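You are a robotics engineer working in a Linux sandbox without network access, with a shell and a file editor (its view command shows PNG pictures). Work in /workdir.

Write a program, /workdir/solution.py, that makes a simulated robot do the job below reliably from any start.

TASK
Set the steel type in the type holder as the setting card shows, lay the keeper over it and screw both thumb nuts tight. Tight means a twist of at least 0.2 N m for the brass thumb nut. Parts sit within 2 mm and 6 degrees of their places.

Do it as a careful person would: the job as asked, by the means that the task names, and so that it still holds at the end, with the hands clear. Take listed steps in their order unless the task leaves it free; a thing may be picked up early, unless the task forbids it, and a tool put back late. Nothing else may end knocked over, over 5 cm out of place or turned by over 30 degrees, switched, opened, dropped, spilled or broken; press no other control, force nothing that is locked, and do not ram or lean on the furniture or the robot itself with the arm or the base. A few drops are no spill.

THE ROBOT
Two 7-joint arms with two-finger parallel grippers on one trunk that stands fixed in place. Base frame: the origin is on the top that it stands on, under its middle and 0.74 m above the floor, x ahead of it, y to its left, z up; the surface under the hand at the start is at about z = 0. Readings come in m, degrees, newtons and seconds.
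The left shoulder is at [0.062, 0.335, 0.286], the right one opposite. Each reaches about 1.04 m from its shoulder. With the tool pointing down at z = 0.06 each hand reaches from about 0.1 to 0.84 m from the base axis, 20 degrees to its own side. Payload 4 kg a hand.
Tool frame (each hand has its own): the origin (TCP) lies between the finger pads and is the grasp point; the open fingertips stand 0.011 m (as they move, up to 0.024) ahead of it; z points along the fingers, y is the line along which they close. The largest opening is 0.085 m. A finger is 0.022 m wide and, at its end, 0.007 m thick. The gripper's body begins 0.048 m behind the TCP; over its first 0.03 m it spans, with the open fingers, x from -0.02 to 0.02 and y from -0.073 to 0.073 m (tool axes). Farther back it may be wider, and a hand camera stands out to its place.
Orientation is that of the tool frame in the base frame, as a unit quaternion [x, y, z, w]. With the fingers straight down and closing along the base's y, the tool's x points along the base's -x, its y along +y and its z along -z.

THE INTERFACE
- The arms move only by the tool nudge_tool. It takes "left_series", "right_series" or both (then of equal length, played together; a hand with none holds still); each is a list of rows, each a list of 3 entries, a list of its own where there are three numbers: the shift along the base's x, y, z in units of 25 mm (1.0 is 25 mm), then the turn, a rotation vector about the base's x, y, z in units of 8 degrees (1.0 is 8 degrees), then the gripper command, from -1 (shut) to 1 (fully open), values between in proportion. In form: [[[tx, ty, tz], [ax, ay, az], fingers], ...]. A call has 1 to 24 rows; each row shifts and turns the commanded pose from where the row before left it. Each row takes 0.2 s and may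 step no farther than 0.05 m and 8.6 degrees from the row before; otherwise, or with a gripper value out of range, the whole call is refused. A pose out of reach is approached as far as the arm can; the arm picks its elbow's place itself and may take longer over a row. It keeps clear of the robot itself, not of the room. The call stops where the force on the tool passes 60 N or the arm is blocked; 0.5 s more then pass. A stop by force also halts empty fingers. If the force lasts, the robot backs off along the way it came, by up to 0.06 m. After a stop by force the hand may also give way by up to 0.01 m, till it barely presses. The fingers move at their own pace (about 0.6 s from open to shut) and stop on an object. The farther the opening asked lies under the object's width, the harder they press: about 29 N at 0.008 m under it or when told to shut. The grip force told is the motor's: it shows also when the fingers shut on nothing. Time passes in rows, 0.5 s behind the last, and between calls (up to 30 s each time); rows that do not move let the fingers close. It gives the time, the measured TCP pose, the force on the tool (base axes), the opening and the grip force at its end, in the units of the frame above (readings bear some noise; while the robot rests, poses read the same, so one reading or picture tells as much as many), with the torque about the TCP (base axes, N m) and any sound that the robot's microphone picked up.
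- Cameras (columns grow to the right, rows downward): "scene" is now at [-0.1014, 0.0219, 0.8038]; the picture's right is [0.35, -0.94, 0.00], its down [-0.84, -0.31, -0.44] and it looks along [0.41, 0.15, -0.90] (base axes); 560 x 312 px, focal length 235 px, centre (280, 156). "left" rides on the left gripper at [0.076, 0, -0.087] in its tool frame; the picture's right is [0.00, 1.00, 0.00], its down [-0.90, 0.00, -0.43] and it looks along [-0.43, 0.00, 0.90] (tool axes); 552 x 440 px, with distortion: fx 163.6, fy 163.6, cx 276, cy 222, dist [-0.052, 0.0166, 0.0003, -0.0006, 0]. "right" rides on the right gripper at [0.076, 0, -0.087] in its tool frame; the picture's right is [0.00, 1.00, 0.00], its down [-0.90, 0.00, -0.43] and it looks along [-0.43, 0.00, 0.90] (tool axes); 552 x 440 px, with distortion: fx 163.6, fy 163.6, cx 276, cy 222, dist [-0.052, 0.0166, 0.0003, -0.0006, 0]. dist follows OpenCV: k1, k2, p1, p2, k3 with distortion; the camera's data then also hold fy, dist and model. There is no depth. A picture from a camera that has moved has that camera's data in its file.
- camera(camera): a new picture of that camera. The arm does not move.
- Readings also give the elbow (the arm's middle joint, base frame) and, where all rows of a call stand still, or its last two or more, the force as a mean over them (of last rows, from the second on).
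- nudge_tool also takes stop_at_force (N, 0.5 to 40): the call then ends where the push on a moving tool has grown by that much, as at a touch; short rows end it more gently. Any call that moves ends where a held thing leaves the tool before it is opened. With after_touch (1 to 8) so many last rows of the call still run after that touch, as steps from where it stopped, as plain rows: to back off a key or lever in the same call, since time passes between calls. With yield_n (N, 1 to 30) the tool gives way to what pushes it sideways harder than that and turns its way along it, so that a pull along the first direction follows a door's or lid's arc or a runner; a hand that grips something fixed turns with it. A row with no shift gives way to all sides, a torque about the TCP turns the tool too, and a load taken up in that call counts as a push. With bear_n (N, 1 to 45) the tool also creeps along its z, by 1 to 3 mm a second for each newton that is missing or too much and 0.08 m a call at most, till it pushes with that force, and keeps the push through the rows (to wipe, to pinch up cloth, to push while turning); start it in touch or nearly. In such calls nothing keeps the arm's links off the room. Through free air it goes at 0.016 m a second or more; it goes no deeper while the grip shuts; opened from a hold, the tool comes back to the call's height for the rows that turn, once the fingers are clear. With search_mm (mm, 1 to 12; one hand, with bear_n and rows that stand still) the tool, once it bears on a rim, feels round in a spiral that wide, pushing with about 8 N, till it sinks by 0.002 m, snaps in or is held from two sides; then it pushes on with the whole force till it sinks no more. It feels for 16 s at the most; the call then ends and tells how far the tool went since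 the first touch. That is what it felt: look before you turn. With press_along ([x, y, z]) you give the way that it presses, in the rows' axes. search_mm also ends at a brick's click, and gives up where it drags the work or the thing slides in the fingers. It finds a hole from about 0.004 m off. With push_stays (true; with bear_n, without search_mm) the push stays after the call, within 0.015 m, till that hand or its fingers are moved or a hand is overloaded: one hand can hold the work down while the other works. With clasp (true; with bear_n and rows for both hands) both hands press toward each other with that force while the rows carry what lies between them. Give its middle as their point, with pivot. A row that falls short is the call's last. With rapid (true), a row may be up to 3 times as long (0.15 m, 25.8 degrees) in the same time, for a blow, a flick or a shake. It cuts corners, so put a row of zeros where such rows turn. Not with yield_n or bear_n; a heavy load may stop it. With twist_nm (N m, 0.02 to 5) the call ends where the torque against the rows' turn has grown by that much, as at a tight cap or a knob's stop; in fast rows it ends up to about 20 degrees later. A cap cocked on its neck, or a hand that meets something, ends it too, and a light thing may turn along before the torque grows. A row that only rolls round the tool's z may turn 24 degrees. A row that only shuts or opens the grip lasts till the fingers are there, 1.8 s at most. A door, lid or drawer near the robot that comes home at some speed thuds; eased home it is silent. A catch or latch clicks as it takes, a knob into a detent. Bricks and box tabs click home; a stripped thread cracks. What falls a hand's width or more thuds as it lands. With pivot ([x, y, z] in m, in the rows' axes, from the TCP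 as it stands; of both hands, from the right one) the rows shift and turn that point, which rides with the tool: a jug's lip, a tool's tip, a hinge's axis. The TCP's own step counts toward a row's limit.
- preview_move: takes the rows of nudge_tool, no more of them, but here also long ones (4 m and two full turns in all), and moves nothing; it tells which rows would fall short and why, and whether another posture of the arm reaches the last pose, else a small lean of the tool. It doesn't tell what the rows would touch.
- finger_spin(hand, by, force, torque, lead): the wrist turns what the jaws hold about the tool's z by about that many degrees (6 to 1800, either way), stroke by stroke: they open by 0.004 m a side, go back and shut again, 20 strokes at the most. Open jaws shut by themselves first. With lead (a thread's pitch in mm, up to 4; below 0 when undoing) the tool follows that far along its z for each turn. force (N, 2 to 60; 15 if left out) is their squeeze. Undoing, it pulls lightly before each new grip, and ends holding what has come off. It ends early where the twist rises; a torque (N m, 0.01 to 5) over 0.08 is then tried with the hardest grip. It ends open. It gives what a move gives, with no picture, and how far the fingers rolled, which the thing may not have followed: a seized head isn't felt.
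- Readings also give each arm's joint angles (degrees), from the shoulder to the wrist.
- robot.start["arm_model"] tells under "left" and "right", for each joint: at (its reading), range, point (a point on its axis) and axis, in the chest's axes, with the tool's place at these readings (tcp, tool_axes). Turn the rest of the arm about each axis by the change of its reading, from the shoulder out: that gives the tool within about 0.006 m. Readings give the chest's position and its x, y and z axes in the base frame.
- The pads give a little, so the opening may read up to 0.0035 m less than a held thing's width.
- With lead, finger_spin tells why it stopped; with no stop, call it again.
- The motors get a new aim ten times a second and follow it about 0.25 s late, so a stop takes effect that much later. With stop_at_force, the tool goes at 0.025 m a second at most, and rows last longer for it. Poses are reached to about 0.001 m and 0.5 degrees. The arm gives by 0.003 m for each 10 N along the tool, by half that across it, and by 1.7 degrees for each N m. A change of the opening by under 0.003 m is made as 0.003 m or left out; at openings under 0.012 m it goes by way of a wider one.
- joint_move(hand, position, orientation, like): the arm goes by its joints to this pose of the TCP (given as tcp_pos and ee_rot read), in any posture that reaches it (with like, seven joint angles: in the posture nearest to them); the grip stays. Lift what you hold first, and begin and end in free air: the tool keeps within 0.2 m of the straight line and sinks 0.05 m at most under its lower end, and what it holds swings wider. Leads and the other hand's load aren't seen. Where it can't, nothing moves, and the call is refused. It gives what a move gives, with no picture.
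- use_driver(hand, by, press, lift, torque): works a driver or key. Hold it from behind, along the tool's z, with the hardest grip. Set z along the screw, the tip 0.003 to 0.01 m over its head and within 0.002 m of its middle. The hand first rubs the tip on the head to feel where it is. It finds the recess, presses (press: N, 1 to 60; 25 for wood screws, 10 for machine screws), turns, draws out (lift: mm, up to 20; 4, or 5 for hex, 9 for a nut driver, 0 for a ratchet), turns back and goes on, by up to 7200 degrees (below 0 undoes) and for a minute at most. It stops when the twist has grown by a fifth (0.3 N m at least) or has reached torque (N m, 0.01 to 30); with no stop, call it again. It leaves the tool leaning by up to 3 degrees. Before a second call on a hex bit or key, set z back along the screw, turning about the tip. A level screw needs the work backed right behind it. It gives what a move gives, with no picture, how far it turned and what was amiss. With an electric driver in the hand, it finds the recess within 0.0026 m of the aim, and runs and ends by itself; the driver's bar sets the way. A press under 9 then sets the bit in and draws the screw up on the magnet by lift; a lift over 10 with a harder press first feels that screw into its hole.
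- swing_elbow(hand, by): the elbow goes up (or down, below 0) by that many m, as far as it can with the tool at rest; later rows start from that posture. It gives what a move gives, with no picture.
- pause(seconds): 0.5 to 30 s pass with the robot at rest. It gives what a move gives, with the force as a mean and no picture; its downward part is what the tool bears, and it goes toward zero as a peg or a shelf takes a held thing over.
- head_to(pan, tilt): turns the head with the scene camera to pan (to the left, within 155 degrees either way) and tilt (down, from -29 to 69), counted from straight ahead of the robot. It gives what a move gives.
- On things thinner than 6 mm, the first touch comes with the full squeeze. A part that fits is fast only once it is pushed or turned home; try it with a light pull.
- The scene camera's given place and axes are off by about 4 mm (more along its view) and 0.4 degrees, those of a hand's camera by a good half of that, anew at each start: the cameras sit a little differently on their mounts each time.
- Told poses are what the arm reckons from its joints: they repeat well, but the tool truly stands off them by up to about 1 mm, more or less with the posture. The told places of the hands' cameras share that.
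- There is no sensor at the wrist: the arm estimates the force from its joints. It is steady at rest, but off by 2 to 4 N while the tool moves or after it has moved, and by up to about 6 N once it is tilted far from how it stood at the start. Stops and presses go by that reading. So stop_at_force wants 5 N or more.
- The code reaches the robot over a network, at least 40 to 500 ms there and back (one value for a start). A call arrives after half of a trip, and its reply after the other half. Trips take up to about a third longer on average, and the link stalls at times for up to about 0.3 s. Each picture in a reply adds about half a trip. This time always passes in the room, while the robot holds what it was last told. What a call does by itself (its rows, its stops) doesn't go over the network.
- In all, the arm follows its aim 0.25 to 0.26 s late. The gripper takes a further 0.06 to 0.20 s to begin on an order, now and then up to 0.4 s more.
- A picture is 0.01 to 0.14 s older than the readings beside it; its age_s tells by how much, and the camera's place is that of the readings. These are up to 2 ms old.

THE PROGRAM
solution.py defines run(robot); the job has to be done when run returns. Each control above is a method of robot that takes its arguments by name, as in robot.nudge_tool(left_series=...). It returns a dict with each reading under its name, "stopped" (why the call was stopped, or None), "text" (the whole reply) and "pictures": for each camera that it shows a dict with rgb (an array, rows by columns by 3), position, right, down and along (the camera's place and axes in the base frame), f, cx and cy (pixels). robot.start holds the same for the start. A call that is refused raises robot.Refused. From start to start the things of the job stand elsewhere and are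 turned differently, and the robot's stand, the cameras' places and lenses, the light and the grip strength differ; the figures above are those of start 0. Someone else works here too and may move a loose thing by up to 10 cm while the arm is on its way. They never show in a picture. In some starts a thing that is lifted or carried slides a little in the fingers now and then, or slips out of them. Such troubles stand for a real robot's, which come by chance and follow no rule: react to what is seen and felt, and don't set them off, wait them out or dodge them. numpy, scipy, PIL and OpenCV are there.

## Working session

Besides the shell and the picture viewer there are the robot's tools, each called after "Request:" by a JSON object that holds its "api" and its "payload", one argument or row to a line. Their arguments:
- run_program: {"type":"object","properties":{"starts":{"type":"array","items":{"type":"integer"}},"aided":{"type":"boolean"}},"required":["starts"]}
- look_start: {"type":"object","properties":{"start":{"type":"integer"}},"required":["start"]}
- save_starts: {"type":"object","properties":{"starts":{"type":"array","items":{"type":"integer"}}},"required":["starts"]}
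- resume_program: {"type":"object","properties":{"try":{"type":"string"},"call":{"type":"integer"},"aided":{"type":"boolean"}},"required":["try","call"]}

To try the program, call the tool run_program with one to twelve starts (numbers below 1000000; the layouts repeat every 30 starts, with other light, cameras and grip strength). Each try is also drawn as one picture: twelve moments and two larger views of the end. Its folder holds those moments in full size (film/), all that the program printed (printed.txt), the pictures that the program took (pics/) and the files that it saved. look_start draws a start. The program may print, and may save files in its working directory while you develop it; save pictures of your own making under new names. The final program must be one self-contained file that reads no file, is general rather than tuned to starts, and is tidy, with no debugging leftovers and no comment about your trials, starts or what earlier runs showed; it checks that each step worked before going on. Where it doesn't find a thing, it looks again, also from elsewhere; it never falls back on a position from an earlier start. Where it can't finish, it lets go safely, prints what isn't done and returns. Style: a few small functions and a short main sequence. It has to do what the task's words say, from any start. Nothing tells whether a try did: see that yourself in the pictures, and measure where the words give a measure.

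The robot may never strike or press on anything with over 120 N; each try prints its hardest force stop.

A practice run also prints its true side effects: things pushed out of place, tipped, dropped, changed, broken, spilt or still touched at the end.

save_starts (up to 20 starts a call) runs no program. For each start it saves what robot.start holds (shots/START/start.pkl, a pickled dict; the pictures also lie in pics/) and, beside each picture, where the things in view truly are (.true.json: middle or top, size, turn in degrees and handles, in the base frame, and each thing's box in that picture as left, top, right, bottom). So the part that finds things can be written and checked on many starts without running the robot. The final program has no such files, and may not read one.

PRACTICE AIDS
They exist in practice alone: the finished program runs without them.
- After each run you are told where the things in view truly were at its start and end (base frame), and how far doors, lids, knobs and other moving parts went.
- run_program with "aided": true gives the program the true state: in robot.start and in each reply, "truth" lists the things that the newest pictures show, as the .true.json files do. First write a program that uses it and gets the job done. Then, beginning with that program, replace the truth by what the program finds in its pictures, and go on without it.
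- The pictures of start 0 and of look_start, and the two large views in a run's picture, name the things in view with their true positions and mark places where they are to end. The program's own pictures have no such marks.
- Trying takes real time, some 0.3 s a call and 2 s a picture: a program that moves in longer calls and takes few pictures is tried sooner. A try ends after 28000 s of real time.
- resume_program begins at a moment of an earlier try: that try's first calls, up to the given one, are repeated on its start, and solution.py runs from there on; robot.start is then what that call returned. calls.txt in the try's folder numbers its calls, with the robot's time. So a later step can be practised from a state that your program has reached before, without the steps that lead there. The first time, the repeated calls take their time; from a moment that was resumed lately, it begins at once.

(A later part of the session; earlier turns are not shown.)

```bash
cd /workdir; for s in 123 124 125 126 127 128 129 131 133 135 153; do echo $s $(grep -E "TROUBLE|SHORT" runs/040_start$s/log.txt | sed 's/.*TROUBLE//; s/.*SHORT/SHORT/' | cut -c1-45 | tr '\n' ';'); done; echo; grep -nE "TROUBLE|SHORT|LOOKED|put down|STOP|== call|preview" runs/040_start146/log.txt | cut -c1-300 | head -34
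```

```text
123 SHORT left new insert rows 2 pose [ 0.19 -0.2;SHORT left let_go set_line rows 1 pose [ 0.19; a part slipped out of the fingers call 377;SHORT left steer hover rows 1 pose [ 0.19 -0.; the left arm does not get through call 576;SHORT left put_down new rows 3 pose [ 0.19 -0;
124 a part slipped out of the fingers call 347;
125
126
127
128 SHORT left new insert rows 2 pose [ 0.26 ;SHORT left try_travel travel rows 23 pose [ ;
129 SHORT right new insert rows 2 pose [ 0.2 ;SHORT left wring new rows 1 pose [ 0.19 0.;
131 a part slipped out of the fingers call 296;SHORT left try_travel views rows 17 pose [ ;SHORT right new insert rows 7 pose [ 0.25 ;
133
135 a part slipped out of the fingers call 89; a part slipped out of the fingers call 292; a part slipped out of the fingers call 571;SHORT right approach new rows 35 pose [ 0.17;
153 a piece of type does not stand in its pocket;SHORT left steer grasp rows 1 pose [ 0.18 0.;

22:[123s 109]     preview: right hand would fall short: row 8, 9, 10, 11, 12 (row 8: the arm would meet the robot's body; short by 0.04 m and 17.0 degrees; another posture of the arm reaches the last pose)
23:[123s 110]     preview: right hand would fall short: row 8, 9, 10, 11, 12 (row 8: the arm would meet the robot's body; short by 0.04 m and 21.0 degrees; another posture of the arm reaches the last pose)
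24:[123s 110]     preview: right hand would fall short: row 8, 9, 10, 11, 12 (row 8: the arm would meet the robot's body; short by 0.023 m and 12.0 degrees; another posture of the arm reaches the last pose)
25:[123s 111]     preview: right hand would fall short: row 8, 9, 10, 11 (row 8: the arm would meet the robot's body; short by 0.01 m and 5.0 degrees; another posture of the arm reaches the last pose)
26:[123s 111]     preview: right hand would fall short: row 9, 10, 11, 12, 13, 14, 15, 16 (row 9: the arm would meet the robot's body; short by 0.019 m and 7.0 degrees; another posture of the arm reaches the last pose)
27:[123s 112]     preview: right hand would fall short: row 9, 10, 11 (row 9: the arm would meet the robot's body; short by 0.024 m and 13.0 degrees; another posture of the arm reaches the last pose)
28:[128s 114] == call 76 type ('right', 'pick', array([   0.18,    0.34,    0.06, -166.93,    0.  ]), 'place', array([  0.2 ,   0.2 ,   0.06, 179.98,  -0.  ]), 'goal', [195.4, 201.7, 8.0], 'cost', 24, 'of', 19, 'q', [82, 61, 8, 40, -8, 79, -64])
40:[153s 141]     # 101 nudge_tool STOP stopped in row 7 (right hand): the force on the tool changed by as much as was asked; the commanded pose now l
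43:[163s 150] == call 108 type ('right', 'pick', array([  0.18,  -0.06,   0.05, -61.69,   0.  ]), 'place', array([  0.2 ,   0.19,   0.05, -90.02,  -0.  ]), 'goal', [195.4, 185.7, 8.0], 'cost', 4, 'of', 43, 'q', [46, 20, -24, 129, 15, 34, 38])
57:[196s 185] == call 140 type ('right', 'pick', array([  0.14,  -0.1 ,   0.05, -61.69,  -4.  ]), 'place', array([  0.2 ,   0.17,   0.05, -90.12,  -4.  ]), 'goal', [195.6, 169.6, 7.7], 'cost', 14, 'of', 38, 'q', [55, 16, -23, 136, 16, 34, 27])
71:[228s 220] == call 172 type ('right', 'pick', array([  0.22,   0.42,   0.05, -76.93,  16.  ]), 'place', array([  0.2 ,   0.13,   0.05, -90.11,  16.  ]), 'goal', [195.4, 137.7, 7.9], 'cost', 22, 'of', 11, 'q', [71, 67, -19, 32, 11, 68, 24])
85:[258s 252]     preview: right hand would fall short: row 5, 6, 8 (row 5: the arm would meet the other arm; short by 0.017 m and 4.0 degrees; another posture of the arm reaches the last pose)
89:[317s 294] == call 239 type ('left', 'pick', array([   0.18,    0.37,    0.06, -166.93,  -28.  ]), 'place', array([  0.2 ,   0.12,   0.06, 179.95, -28.  ]), 'goal', [195.1, 121.7, 7.9], 'cost', 53, 'of', 5, 'q', [-4, 19, 14, 137, -2, 52, 8])
101:[344s 319]     # 264 nudge_tool STOP stopped in row 3 (left hand): the force on the tool changed by as much as was asked; the commanded pose now li
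103:[358s 336]     # 265 nudge_tool STOP stopped in row 2 (left hand): it sank and bears again, or is held from two sides; the commanded pose is now th
106:[361s 339] TROUBLE a piece of type does not stand in its pocket call 269
116:[450s 435] LOOKED FOR type [187.5, 120.7, 31.3] tilt 90.0 dash type err [0.4, 0.4, -0.7] yaw 1.2 tilt 90
117:[450s 435] == call 327 type None
118:[450s 435] == call 327 type None
119:[450s 440] == call 327 type None
120:[482s 459] == call 330 type ('right', 'pick', array([  0.21,   0.12,   0.05, -84.79,  -2.59]), 'place', array([   0.11,    0.14,    0.03, -180.  ,   -2.59]), 'goal', [110.0, 159.0, 8.5], 'cost', 22, 'of', 2065, 'q', [53, 41, -32, 93, 26, 56, 2])
122:[500s 473]     # 345 nudge_tool STOP stopped in row 8 (right hand): the force on the tool changed by as much as was asked; the commanded pose now l
123:[502s 474]     # 346 nudge_tool STOP stopped in row 4 (right hand): the force on the tool changed by as much as was asked; the commanded pose now l
125:[504s 476]   put down [   0.11    0.14    0.07 -179.71   -2.82]
131:[554s 531] LOOKED FOR type [110.0, 159.7, 9.0] tilt 90.0 dash type err [0.7, -0.3, -0.0] yaw 0.1 tilt 90
132:[570s 540] == call 381 type ('left', 'pick', array([  0.11,   0.13,   0.03,  89.06, -40.  ]), 'place', array([ 0.2 , -0.33,  0.03, 45.  , 50.  ]), 'goal', [190.0, -340.0, 0.0], 'cost', 79, 'of', 20, 'q', [74, 38, -14, 115, 12, 70, -5])
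134:[591s 557]     # 396 nudge_tool STOP stopped in row 8 (left hand): the force on the tool changed by as much as was asked; the commanded pose now li
135:[592s 558]     # 397 nudge_tool STOP stopped in row 4 (left hand): the force on the tool changed by as much as was asked; the commanded pose now li
137:[594s 560]   put down [ 0.2  -0.33  0.08 45.01 49.8 ]
143:[658s 604] LOOKED FOR type [190.0, -340.0, 0.0] tilt 0.0 dash type err [-1.0, 1.0, 0.0] yaw 0.0 tilt 0
144:[666s 608]     preview: left hand would fall short: row 16, 17, 18 (row 16: the arm would meet the other arm; short by 0.02 m and 8.0 degrees; another posture of the arm reaches the last pose)
145:[676s 614] == call 445 type ('left', 'pick', array([  0.19,  -0.34,   0.04, 135.  ,   0.  ]), 'place', array([  0.2 ,   0.12,   0.05, -89.97,  -0.  ]), 'goal', [196.1, 123.6, 7.8], 'cost', 20, 'of', 17, 'q', [74, 64, -17, 37, 15, 80, -39])
159:[731s 653] == call 483 type ('right', 'pick', array([  0.16,   0.43,   0.05, -76.93,  12.  ]), 'place', array([  0.2 ,   0.1 ,   0.05, -90.05,  12.  ]), 'goal', [195.7, 107.3, 7.7], 'cost', 18, 'of', 8, 'q', [76, 70, -22, 27, 17, 74, 18])
163:[744s 662]     SHORT right insert fetch rows 3 pose [  0.16   0.43   0.11 -76.58  12.13] q [ 76.4  69.4 -21.9  27.7  16.7  73.2  17.7] elbow [0.16 0.05 0.44] []
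```

View /workdir/runs/040_start146/film.png

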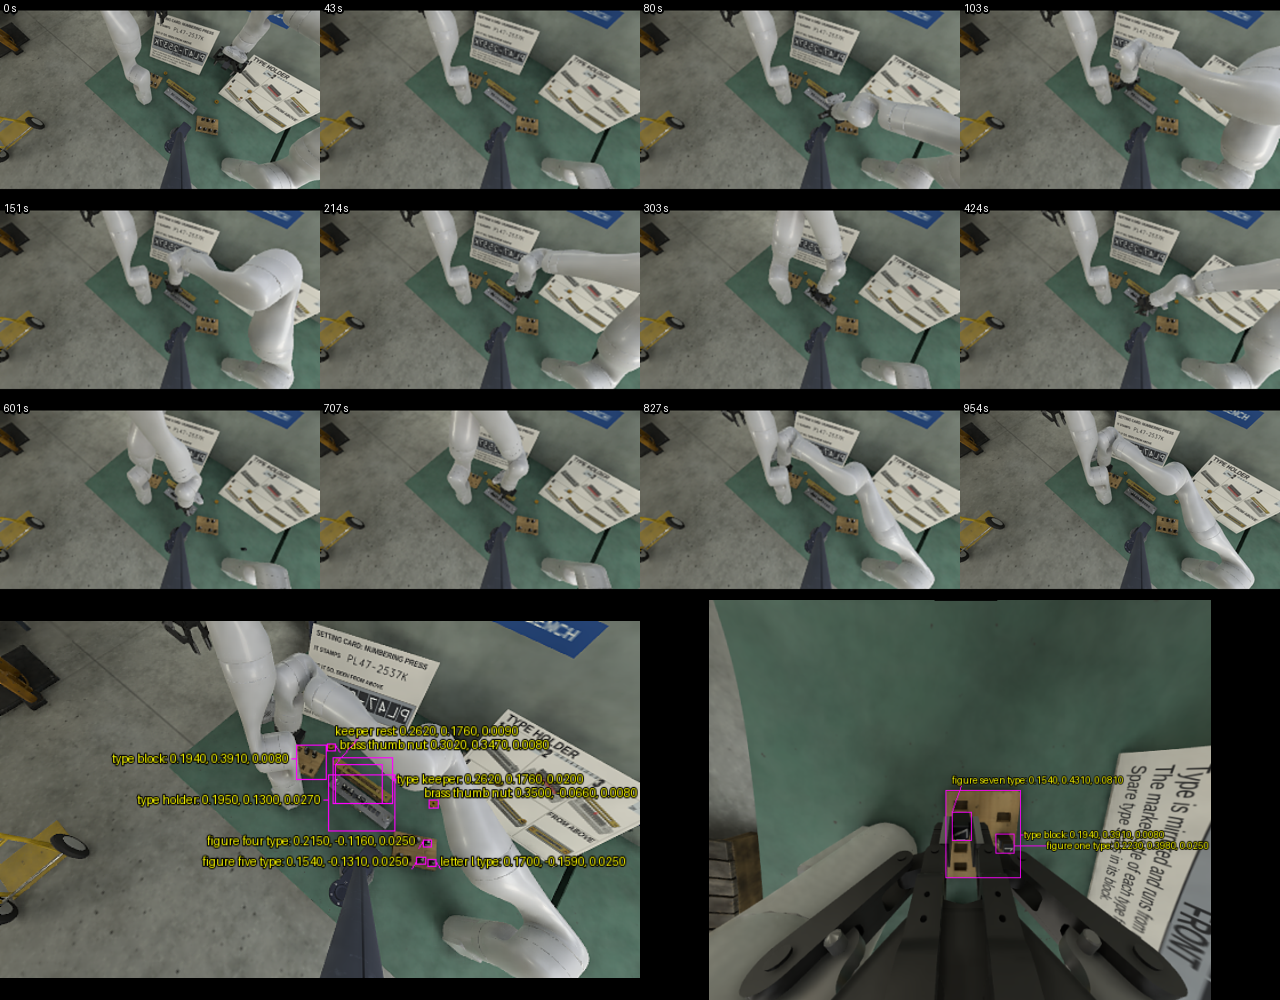

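```bash
cd /workdir && sed -n '159,175p' runs/040_start146/log.txt | cut -c1-260; echo ...; sed -n '89,106p' runs/040_start146/log.txt | grep -v "align trace" | cut -c1-230; echo; grep -n "" runs/040_start123/log.txt | grep -E "SHORT|TROUBLE|STOP|SEARCHED" | sed -n 1,24p | cut -c1-200
```

```text
[731s 653] == call 483 type ('right', 'pick', array([  0.16,   0.43,   0.05, -76.93,  12.  ]), 'place', array([  0.2 ,   0.1 ,   0.05, -90.05,  12.  ]), 'goal', [195.7, 107.3, 7.7], 'cost', 18, 'of', 8, 'q', [76, 70, -22, 27, 17, 74, 18])
[734s 655]      glyph confirm 0.96 [-0.6, -0.4] 
[734s 655]   confirm ([-0.5, 0.5, 0.0], 'figure seven type err [0.1, -0.3, -0.0] yaw 0.1 tilt 0') shot 66
[740s 659]   picked w 0.0168
[744s 662]     SHORT right insert fetch rows 3 pose [  0.16   0.43   0.11 -76.58  12.13] q [ 76.4  69.4 -21.9  27.7  16.7  73.2  17.7] elbow [0.16 0.05 0.44] []
[747s 665]     SHORT right insert fetch rows 1 pose [  0.16   0.43   0.11 -76.58  12.13] q [ 76.4  69.4 -21.9  27.7  16.7  73.2  17.7] elbow [0.16 0.05 0.44] []
[750s 667]     SHORT right insert fetch rows 1 pose [  0.16   0.43   0.11 -76.58  12.13] q [ 76.4  69.4 -21.9  27.7  16.7  73.2  17.7] elbow [0.16 0.05 0.44] []
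[750s 667] TROUBLE the right arm does not get through call 498
[755s 671]     SHORT right put_down new rows 3 pose [  0.16   0.43   0.11 -76.58  12.13] q [ 76.4  69.4 -21.9  27.7  16.7  73.2  17.7] elbow [0.16 0.05 0.44] []
[758s 673]     SHORT right put_down new rows 3 pose [  0.16   0.43   0.11 -76.58  12.13] q [ 76.4  69.4 -21.9  27.7  16.7  73.2  17.7] elbow [0.16 0.05 0.44] []
[761s 676]     SHORT right put_down new rows 3 pose [  0.16   0.43   0.11 -76.58  12.13] q [ 76.4  69.4 -21.9  27.7  16.7  73.2  17.7] elbow [0.16 0.05 0.44] []
[761s 676] TROUBLE the right arm does not get through call 505
[765s 680]     SHORT right put_down new rows 3 pose [  0.16   0.43   0.11 -76.58  12.13] q [ 76.4  69.4 -21.9  27.7  16.7  73.2  17.7] elbow [0.16 0.05 0.44] []
[768s 682]     SHORT right put_down new rows 4 pose [  0.16   0.43   0.11 -76.58  12.13] q [ 76.4  69.4 -21.9  27.7  16.7  73.2  17.7] elbow [0.16 0.05 0.44] []
[772s 685]     SHORT right put_down new rows 4 pose [  0.16   0.43   0.11 -76.58  12.13] q [ 76.4  69.4 -21.9  27.7  16.7  73.2  17.7] elbow [0.16 0.05 0.44] []
[772s 685] TROUBLE the right arm does not get through call 512
[776s 688]     SHORT right put_down new rows 3 pose [  0.16   0.43   0.11 -76.58  12.13] q [ 76.4  69.4 -21.9  27.7  16.7  73.2  17.7] elbow [0.16 0.05 0.44] []
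...
[317s 294] == call 239 type ('left', 'pick', array([   0.18,    0.37,    0.06, -166.93,  -28.  ]), 'place', array([  0.2 ,   0.12,   0.06, 179.95, -28.  ]), 'goal', [195.1, 121.7, 7.9], 'cost', 53, 'of', 5, 'q', [-4, 19, 14, 137, 
[320s 296]      glyph confirm 0.97 [-1.6, -0.2] 
[320s 296]   confirm ([-0.6, 1.5, 0.0], 'dash type err [0.5, 0.6, -0.0] yaw 0.1 tilt 0') shot 33
[325s 300]   picked w 0.012
[336s 312]      glyph see_held_type 0.68 [-3.6, -5.8] 
[336s 312]      foot 1.0 [-0.8, 0.0, 1.4]
[336s 312]      glyph see_held_type 0.66 [1.6, -5.8] 
[336s 312]      foot 1.0 [-0.6, 0.0, 1.2]
[336s 312]   aim shot 35 change [0.5, -0.9, -3.5] [ 3.74  2.95 -0.  ] | held dash type err [1.8, 0.1, 3.1] yaw -1.9 tilt 6 | base type holder err [0.1, 1.2] yaw 0.1 tilt 0 z -0.2
[344s 319]     # 264 nudge_tool STOP stopped in row 3 (left hand): the force on the tool changed by as much as was asked; the commanded pose now li
[344s 319]   felt to 25.4 F [0.3 0.  0.3]
[358s 336]     # 265 nudge_tool STOP stopped in row 2 (left hand): it sank and bears again, or is held from two sides; the commanded pose is now th
[358s 336]   SEARCHED to 18.8
[361s 339]      glyph check_type 0.75 [2.0, -1.2] dash type err [-12.0, -0.8, -5.2] yaw -3.9 tilt 90
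[361s 339] TROUBLE a piece of type does not stand in its pocket call 269

93:[342s 309]     # 251 nudge_tool STOP stopped in row 6 (left hand): the force on the tool changed by as much as was asked; the commanded pose now li
94:[343s 311]     # 252 nudge_tool STOP stopped in row 3 (left hand): the force on the tool changed by as much as was asked; the commanded pose now li
96:[347s 316]     # 253 nudge_tool STOP stopped in row 2 (left hand): it sank and bears again, or is held from two sides; the commanded pose is now th
97:[347s 316]   SEARCHED to 5.9
125:[415s 377]     # 323 nudge_tool STOP stopped in row 6 (left hand): the force on the tool changed by as much as was asked; the commanded pose now li
126:[417s 379]     # 324 nudge_tool STOP stopped in row 4 (left hand): the force on the tool changed by as much as was asked; the commanded pose now li
128:[437s 409]     SHORT left new insert rows 2 pose [ 0.19 -0.21  0.06 90.11  1.  ] q [ 64.8  48.4 -20.4  85.   21.3  48.   -2.8] elbow [0.2  0.05 0.57] []
129:[437s 409]   SEARCHED to 14.2
130:[441s 413]     SHORT left let_go set_line rows 1 pose [ 0.19 -0.2   0.05 90.4   0.97] q [ 64.   49.2 -21.2  84.8  20.3  49.   -2.1] elbow [0.2  0.05 0.56] []
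150:[490s 454]     # 377 nudge_tool STOP stopped in row 7 (left hand): the held thing left the tool; the commanded pose is now the measured one
151:[490s 454] TROUBLE a part slipped out of the fingers call 377
184:[798s 704]     # 556 nudge_tool STOP stopped in row 4 (left hand): the force on the tool changed by as much as was asked; the commanded pose now li
186:[808s 718]     # 557 nudge_tool STOP stopped in row 2 (left hand): it sank and bears again, or is held from two sides; the commanded pose is now th
187:[808s 718]   SEARCHED to 21.1
196:[826s 736]     SHORT left steer hover rows 1 pose [ 0.19 -0.24  0.06 89.69  5.59] q [ 55.8  53.9 -38.8  81.1  38.6  52.4 -13.5] elbow [0.26 0.06 0.54] []
197:[826s 736] TROUBLE the left arm does not get through call 576
198:[831s 741]     SHORT left put_down new rows 3 pose [ 0.19 -0.23  0.12 89.66  5.27] q [ 54.8  50.  -41.2  78.3  34.9  59.  -10.6] elbow [0.25 0.07 0.56] []
199:[842s 750]     # 588 nudge_tool STOP stopped in row 4 (left hand): the force on the tool changed by as much as was asked; the commanded pose now li
200:[843s 751]     # 589 nudge_tool STOP stopped in row 3 (left hand): the force on the tool changed by as much as was asked; the commanded pose now li
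219:[950s 826]     # 659 nudge_tool STOP stopped in row 3 (left hand): the force on the tool changed by as much as was asked; the commanded pose now li
221:[953s 830]     # 660 nudge_tool STOP stopped in row 2 (left hand): it sank and bears again, or is held from two sides; the commanded pose is now th
222:[953s 830]   SEARCHED to 19.6
231:[969s 847]     # 677 nudge_tool STOP stopped in row 4 (left hand): the force on the tool changed by as much as was asked; the commanded pose now li
233:[974s 853]     # 678 nudge_tool STOP stopped in row 2 (left hand): it sank and bears again, or is held from two sides; the commanded pose is now th
```

```bash
cd /workdir; ls; wc -l src/*.py; cat src/motion.py
```

```text
both.sh
build.sh
build_truth.sh
dev.py
ed.py
kin.py
layouts.pkl
lib0.py
off.py
pics
py
runs
shots
shots.py
solution.py
src
src_v1
src_v2
src_v3
src_v4
src_v5
start0
t1.py
t2.py
t3.py
t4.py
t5.py
tmp
tools.py
   204 src/bench.py
   166 src/camera.py
    64 src/collect.py
   110 src/devlog.py
    46 src/drops.py
    88 src/glyphs.py
   336 src/handling.py
   187 src/job.py
    11 src/look1.py
   404 src/motion.py
     4 src/nuttest.py
    23 src/probe.py
   221 src/rescue.py
     9 src/test1.py
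   125 src/things.py
   110 src/truth1.py
   193 src/truth2.py
  2301 total
"""Set steel type in its holder as the setting card shows, lay the keeper and screw both thumb nuts tight.

The hand cameras find the things, read the card and measure each part in the fingers before it is
lowered. Every step is checked; a part that was moved or has fallen is looked for and taken again.
The main sequence is run(), at the end.
"""
from collections import namedtuple
from contextlib import suppress

import cv2
import numpy as np
from scipy.ndimage import gaussian_filter, gaussian_filter1d, map_coordinates
from scipy.optimize import least_squares, linear_sum_assignment
from scipy.spatial import cKDTree
from scipy.spatial.transform import Rotation


class Trouble(Exception):
    """A step did not work, but may if it is tried again."""


class DeadEnd(Exception):
    """The job cannot be finished."""


# ---------------------------------------------------------------- geometry
# Lengths are metres and angles degrees. A frame is a 4 x 4 matrix. A hand pose is
# (x, y, z, yaw, lean); a positive lean tips the fingers toward the hand camera's side.

UP, FLAT = np.array([0.0, 0.0, 1.0]), np.array([1.0, 1.0, 0.0])
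inv, norm = np.linalg.inv, np.linalg.norm


def wrap(angle):
    return (angle + 180.0) % 360.0 - 180.0


def unit(v):
    return v / norm(v, axis=-1, keepdims=True)


def ramp(value, low, high):
    return np.clip((value - low) / (high - low), 0, 1)


def spin(yaw):
    return Rotation.from_euler("z", yaw, degrees=True).as_matrix()


def frame(place, axes=np.eye(3)):
    result = np.eye(4)
    result[:3, :3], result[:3, 3] = axes, place
    return result


def flat_frame(x, y, z=0.0, yaw=0.0):
    return frame([x, y, z], spin(yaw))


def moved(start, by):
    """The frame shifted and, with six numbers, turned (rotation vector) in its own axes."""
    turn = Rotation.from_rotvec(by[3:6] if len(by) > 3 else [0, 0, 0], degrees=True)
    return start @ frame(by[:3], turn.as_matrix())


def place_points(where, points):
    return np.asarray(points, float) @ where[:3, :3].T + where[:3, 3]


def heading(where):
    return np.degrees(np.arctan2(where[1, 0], where[0, 0]))


def lattice(width, depth, cell):
    """Points on a plane, as rows from back to front and columns from left to right."""
    u = (np.arange(round(width / cell)) - (round(width / cell) - 1) / 2) * cell
    v = (np.arange(round(depth / cell)) - (round(depth / cell) - 1) / 2) * -cell
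    return np.stack(np.broadcast_arrays(u[None], v[:, None], 0.0), -1)


def voxels(size, cell):
    """Points that fill a box round the origin, indexed by x, y and z."""
    counts = np.round(np.divide(size, cell))
    return np.stack(np.meshgrid(*[(np.arange(n) - (n - 1) / 2) * cell for n in counts], indexing="ij"), -1)


def tool_axes(pose):
    angles = np.asarray(pose, float)[..., 3:5] + [0.0, 180.0]
    return Rotation.from_euler("ZY", angles, degrees=True).as_matrix()


def tool_frame(pose):
    return frame(pose[:3], tool_axes(pose))


def hand_pose(tool):
    yaw, lean = np.arctan2(-tool[0, 1], tool[1, 1]), np.arctan2(tool[2, 0], -tool[2, 2])
    return np.r_[tool[:3, 3], np.degrees([yaw, lean])]


def shifted(pose, by):
    return pose + np.r_[by, 0.0, 0.0]


def raised(pose, by):
    return shifted(pose, by * UP)


# ---------------------------------------------------------------- arms

WRIST = 0.3095                    # from the TCP back to the wrist joint
UPPER_ARM, FOREARM = 0.4208, 0.3143
REACH = (0.250, 0.722)            # usable distances from shoulder to wrist
FULL_OPENING = 0.085
TRAVEL_HEIGHT, CLUTTER_HEIGHT = 0.11, 0.041
BACK_OF_BENCH = 0.61
PARKED_JOINTS = [-75, 15, 0, 88, 0, 77, 0]
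COLUMNS = np.array([[0.06, 0.33, 0.054], [0.06, -0.33, 0.054], [-0.015, 0.0, 0.042]])   # x, y, radius
SHOULDER_GAP = 0.018              # how far a hand keeps from the shoulders, unless it has to work there
BODY_BALLS = np.array(            # x, y, z and radius in the tool frame, the wrist last
    [[0, .038, -.05, .024], [0, -.038, -.05, .024], [.072, 0, -.1, .03]]
    + [[0, 0, -back, .045] for back in (.1, .15, .2, .25, WRIST)])
FINGER_BALL = np.array([[0, 0, 0, .022]])
KEEPER_BALLS = np.array([[x, 0, .016, .022] for x in (-.105, -.05, 0, .05, .105)])
CAMERA_PLACE = np.array([0.076, 0.0, -0.087])
CAMERA_AXES = np.array([[0, -0.9, -0.43], [1, 0, 0], [0, -0.43, 0.9]])


def tip_ahead(opening):
    """How far the fingertips stand ahead of the TCP."""
    return 0.024 - 0.013 * ((opening + 0.012) / 0.097) ** 2


class Arm:
    def __init__(self, robot, side):
        self.robot, self.side = robot, side
        self.sign = 1 if side == "left" else -1
        self.shoulder = np.array([0.06, 0.33 * self.sign, 0.2857])
        self.reply = robot.start
        self.aim = self.tool
        self.opening = FULL_OPENING
        self.part = self.held = None      # the thing in the fingers, and its frame in the tool frame
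        self.boards, self.clutter = cKDTree(np.zeros((0, 3))), cKDTree(np.zeros((0, 2)))
        self.lens = Lens()

    def read(self, name):
        return np.array(self.reply[f"{self.side}_{name}"], float)

    @property
    def tool(self):
        """The measured tool frame."""
        return frame(self.read("tcp_pos"), Rotation.from_quat(self.read("ee_rot")).as_matrix())

    @property
    def width(self):
        return float(self.read("width"))

    @property
    def roll(self):
        """The wrist's last joint, counted the way of the yaw."""
        return -self.sign * self.read("joint angles")[6]

    @property
    def off_aim(self):
        miss = inv(self.aim) @ self.tool
        return norm(miss[:3, 3]) > 0.006 or Rotation.from_matrix(miss[:3, :3]).magnitude() > np.radians(6)

    @property
    def pose(self):
        """The commanded hand pose."""
        return hand_pose(self.aim)

    @property
    def load_height(self):
        """The height of the held part's underside."""
        return Thing(self.part.shape, self.tool @ self.held).lowest

    @property
    def bent_back(self):
        """Whether the wrist has flipped over, which narrows its range."""
        return self.read("joint angles")[5] < 0

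    # -- reach

    def to_polar(self, pose):
        """Bearing and distance of the wrist, height, the camera's turn from outward, lean."""
        out = pose[:2] - WRIST * tool_axes(pose)[:2, 2] - self.shoulder[:2]
        bearing = np.degrees(np.arctan2(out[1], out[0]))
        return np.array([bearing, np.hypot(*out), pose[2], wrap(pose[3] + 180 - bearing), pose[4]])

    def from_polar(self, polar):
        bearing, radius, z, turn, lean = np.moveaxis(np.asarray(polar, float), -1, 0)
        pose = np.stack([radius * np.cos(np.radians(bearing)), radius * np.sin(np.radians(bearing)),
                         z, turn + bearing - 180, lean], -1)
        pose[..., :2] += self.shoulder[:2] + WRIST * tool_axes(pose)[..., :2, 2]
        return pose

    def posture(self, poses):
        """Slope of the upper arm, bend and roll of the wrist and the bend's downward part, with the elbow up."""
        axes = tool_axes(poses)
        span = poses[:, :3] - WRIST * axes[:, :, 2] - self.shoulder
        length = norm(span, axis=1, keepdims=True)
        along = (UPPER_ARM ** 2 - FOREARM ** 2 + length ** 2) / (2 * length)
        rise = unit(UP - unit(span) * unit(span)[:, 2:])
        elbow = unit(span) * along + rise * np.sqrt(np.maximum(UPPER_ARM ** 2 - along ** 2, 0))
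        fore = np.einsum("ni,nij->nj", unit(span - elbow), axes)
        under_forearm = np.cross(unit(np.cross(UP, span)), unit(span - elbow))
        return np.degrees([np.arctan2(elbow[:, 2], np.sum(elbow[:, :2] * unit(span[:, :2]), axis=1)),
                           np.arccos(np.clip(fore[:, 2], -1, 1)), np.arctan2(fore[:, 1], fore[:, 0]),
                           np.arcsin(np.clip(np.sum(axes[:, :, 2] * under_forearm, axis=1), -1, 1))])

    def room(self, poses, gap=SHOULDER_GAP):
        """For each pose, the room to each of the arm's limits and obstacles; a degree counts as 1 mm."""
        poses = np.atleast_2d(poses)
        shape = np.r_[KEEPER_BALLS if self.part and self.part.shape is KEEPER else FINGER_BALL, BODY_BALLS]
        balls, radius = poses[:, None, :3] + np.einsum("nij,bj->nbi", tool_axes(poses), shape[:, :3]), shape[:, 3]
        span = balls[:, -1] - self.shoulder
        slope, bend, roll, dip = self.posture(poses)
        forearm = self.shoulder[:2] + np.linspace(0.3, 1, 8)[:, None, None] * span[:, :2]
        columns = norm(balls[:, :, None, :2] - COLUMNS[:, :2], axis=-1) - COLUMNS[:, 2]
        columns[:, -len(BODY_BALLS):, :2] -= gap
        boards = self.boards.query(balls, distance_upper_bound=0.15)[0]
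        body, girth = balls[:, -len(BODY_BALLS):], BODY_BALLS[:, 3]
        clutter = np.hypot(self.clutter.query(body[..., :2], distance_upper_bound=0.08)[0],
                           np.maximum(body[..., 2] - CLUTTER_HEIGHT, 0))
        return np.c_[norm(span, axis=1) - REACH[0], REACH[1] - norm(span, axis=1),
                     np.c_[81 - slope, dip - 6, 112 - bend, 158 - abs(roll)] / 1000,
                     np.min(np.minimum(clutter, body[..., 2] - 0.008) - girth, axis=1),
                     np.min(columns.min(2) - radius, axis=1), np.min(boards - radius, axis=1) - 0.012,
                     norm(forearm - COLUMNS[2, :2], axis=-1).min(0) - 0.085,
                     BACK_OF_BENCH - np.max(balls[..., 0] + radius, axis=1)]

    def margin(self, poses, gap=SHOULDER_GAP):
        """The least room over the last but one axis of an array of poses."""
        poses = np.asarray(poses, float)
        return self.room(poses.reshape(-1, 5), gap).reshape(poses.shape[:-2] + (-1,)).min(-1)

    def route(self, start, goal, detour=0):
        """Poses from start to goal that swing round the shoulder and keep clear, or None.

        Ever wider ways are tried, from the given one on.
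        """
        a, b = self.to_polar(start), self.to_polar(goal)
        if abs(a[3]) > 120 and np.array_equal(start, self.pose):
            a[3] += 360 * np.round((self.roll - a[3]) / 360)
        floor = np.minimum(0.0, self.room([start, goal]).min(0) - 0.002)
        floor[5] = -1.0 if abs(a[3]) > 150 else floor[5]
        chance = np.random.default_rng(0)
        for attempt in range(detour, 400):
            stops = [a, b]
            if attempt:
                shift = chance.normal(size=5) * [12, 0.05, 0.08, 25, 8] * min(2.0, attempt / 40)
                shift[2] = abs(shift[2])
                stops[1:1] = a + (b - a) * np.sort(chance.random((2, 5 if attempt % 2 else 1)), axis=0) + shift
            poses = self.from_polar(np.vstack([
                np.linspace(p, q, 2 + int(np.max(abs(q - p) / [4, .03, .03, 7, 5])))[1:]
                for p, q in zip(stops, stops[1:])]))
            if np.all(self.room(poses) >= floor):
                return poses
        return None

    def viewpoints(self, points, toward=UP, nearest=0.15, like=None, offsets=np.zeros((1, 3)), share=1.0):
        """Poses that show a share of these points from a direction: the handiest or the most alike first.

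        The camera stands on that line of sight through the points' middle, or at one of the offsets from it.
        """
        yaw, lean, distance, offset = (grid.ravel() for grid in np.meshgrid(
            np.arange(-180, 180, 15), np.arange(-45, 46, 7.5), nearest + np.arange(0, 0.25, 0.02), range(len(offsets))))
        poses = np.c_[np.zeros((len(yaw), 3)), yaw + (0 if like is None else like[3]), lean]
        axes = tool_axes(poses)
        eyes = np.mean(points, axis=0) + distance[:, None] * toward + offsets[offset]
        poses[:, :3] = eyes - axes @ CAMERA_PLACE
        camera = self.robot.start["pictures"][self.side]
        pixels = to_pixels(camera, *np.moveaxis((points - eyes[:, None]) @ axes @ CAMERA_AXES, -1, 0))
        central = norm(pixels - [camera["cx"], camera["cy"]], axis=-1) < 205
        shown = np.mean(in_picture(camera, pixels, 0.0) & central, axis=1)
        cost = 600 * distance + 200 * norm(offsets[offset], axis=1) + 90 * (1 - shown) + (
            0.4 * abs(lean) + 0.15 * abs(self.posture(poses)[2]) if like is None
            else 2.5 * abs(yaw) + 1.5 * abs(lean - like[4]))
        lowest = TRAVEL_HEIGHT if self.part else 0.085
        order = np.argsort(cost)
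        poses = poses[order[((shown >= share) & (poses[:, 2] > lowest))[order]]]
        return poses[self.room(poses).min(1) > 0.004] if len(poses) else poses

    # -- moves

    def rows(self, poses, step, turn=8.0):
        rows, last = [], self.aim
        grip = float(np.clip(2 * self.opening / FULL_OPENING - 1, -1, 1))
        for tool in map(tool_frame, np.atleast_2d(poses)):
            shift = tool[:3, 3] - last[:3, 3]
            twist = Rotation.from_matrix(tool[:3, :3] @ last[:3, :3].T).as_rotvec(degrees=True)
            n = 1 + int(max(norm(shift) / step, norm(twist) / turn) - 1e-6)
            rows += [[(shift / n / 0.025).tolist(), (twist / n / 8).tolist(), grip]] * n
            last = tool
        return rows

    def in_reach(self, poses):
        """Ask the robot whether it can follow these poses from where it is."""
        poses = poses[np.unique(np.linspace(0, len(poses) - 1, 24).round().astype(int))]
        try:
            reply = self.robot.preview_move(**{f"{self.side}_series": self.rows(poses, 10.0, 360.0)})
        except self.robot.Refused:
            return True
        return "fall short" not in reply["text"]

    def play(self, rows, **options):
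        """Run rows; returns False if the robot stopped early."""
        for first in range(0, len(rows), 24):
            batch = rows[first:first + 24]
            self.reply = self.robot.nudge_tool(**{f"{self.side}_series": batch}, **options)
            for shift, twist, _ in batch:
                turn = Rotation.from_rotvec(np.multiply(twist, 8), degrees=True).as_matrix()
                self.aim = frame(self.aim[:3, 3] + np.multiply(shift, 0.025), turn @ self.aim[:3, :3])
            stopped = self.reply["stopped"]
            if self.off_aim and not stopped:      # the arm may just be late
                self.reply = self.robot.pause(seconds=1.5)
            if stopped or self.off_aim:
                if options:
                    self.aim[2, 3] = self.tool[2, 3]
                else:
                    self.aim = self.tool
                if stopped and "left the tool" in stopped:
                    raise Trouble("a part slipped out of the fingers")
                return False
        return True

    def go(self, poses, step=0.045):
        """Follow poses; where the arm falls short in free air, it goes on from the nearest of them."""
        poses = np.atleast_2d(poses)
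        for _ in range(3):
            if self.play(self.rows(poses, step)):
                return
            if self.reply["stopped"] or norm(self.read("ft_force")) > 12:
                break
            poses = poses[np.argmin(norm(wrap(poses - self.pose) * [1, 1, 1, 0.005, 0.005], axis=1)):]
        raise Trouble(f"the {self.side} arm does not get through")

    def try_travel(self, goal):
        """Go to a pose if the robot finds a whole way there open; returns whether it did."""
        self.rise_to(min(TRAVEL_HEIGHT, goal[2]))
        for detour in (0, 40, 80):
            way = self.route(self.pose, goal, detour)
            if way is not None and self.in_reach(way):
                self.go(way)
                return True
        return False

    def travel(self, goal):
        if not self.try_travel(goal):
            way = self.route(self.pose, goal)
            if way is None:
                raise Trouble(f"no clear way for the {self.side} hand")
            self.go(way)

    def rise_to(self, z, step=0.02):
        """Lift the hand straight up or, where the arm cannot do that, toward its own shoulder."""
        if self.pose[2] < z - 0.001 and not self.play(self.rows(raised(self.pose, z - self.pose[2]), step)):
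            inward = 0.03 * unit((self.shoulder - self.pose[:3]) * FLAT) * (self.pose[2] > 0.07)
            self.go(shifted(self.pose, inward + (z - self.pose[2]) * UP), step)

    def steer(self, point, goal, heights):
        """Lower a point that rides with the tool over a goal, correcting by the measured pose."""
        for step, height in enumerate(heights + heights[-1:] * 3):
            miss = goal - place_points(self.tool, point)
            if step >= len(heights) and norm(miss[:2]) < 0.0005:
                break
            self.go(shifted(self.pose, miss * ([0.5, 0.5, 1] if step else [0.8, 0.8, 1]) + height * UP), 0.008)

    def feel_down(self, z, force=7.0):
        """Gently lower the held part till its underside is at a height, or it meets something."""
        for _ in range(3):
            before = self.load_height
            arrived = self.play(self.rows(raised(self.pose, z - before), 0.002), stop_at_force=force)
            if arrived or self.load_height < z + 0.001 or before - self.load_height < 0.001:
                break

    def feel_round(self):
        """Bear down lightly and feel in a spiral till the held part sinks."""
        self.play([[[0, 0, 0], [0, 0, 0], -1]] * 2, bear_n=8, search_mm=4, press_along=[0, 0, -1])
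        self.aim = self.tool

    def set_opening(self, opening):
        self.opening = opening
        self.play(self.rows(self.pose, 1.0))
        return self.width

    def park(self):
        """Go to the side of the bench and put the wrist and the elbow in order there."""
        home = self.from_polar([75.0 * self.sign, 0.42, 0.31, 0.0, 0.0])
        if self.bent_back:
            self.travel(self.from_polar([75.0 * self.sign, 0.42, 0.42, 0.0, 50.0]))
            with suppress(self.robot.Refused):
                self.reply = self.robot.joint_move(hand=self.side, position=home[:3].tolist(), like=PARKED_JOINTS,
                                                   orientation=Rotation.from_matrix(tool_axes(home)).as_quat().tolist())
                self.aim = tool_frame(home)
        self.travel(home)
        if abs(self.read("joint angles")[2]) > 25:
            self.reply = self.robot.swing_elbow(hand=self.side, by=0.3)

    def look(self):
        self.reply = self.robot.pause(seconds=0.5)
        picture = self.robot.camera(camera=self.side)["pictures"][self.side]
        return View(picture, self.lens, self.tool, self.width)
```

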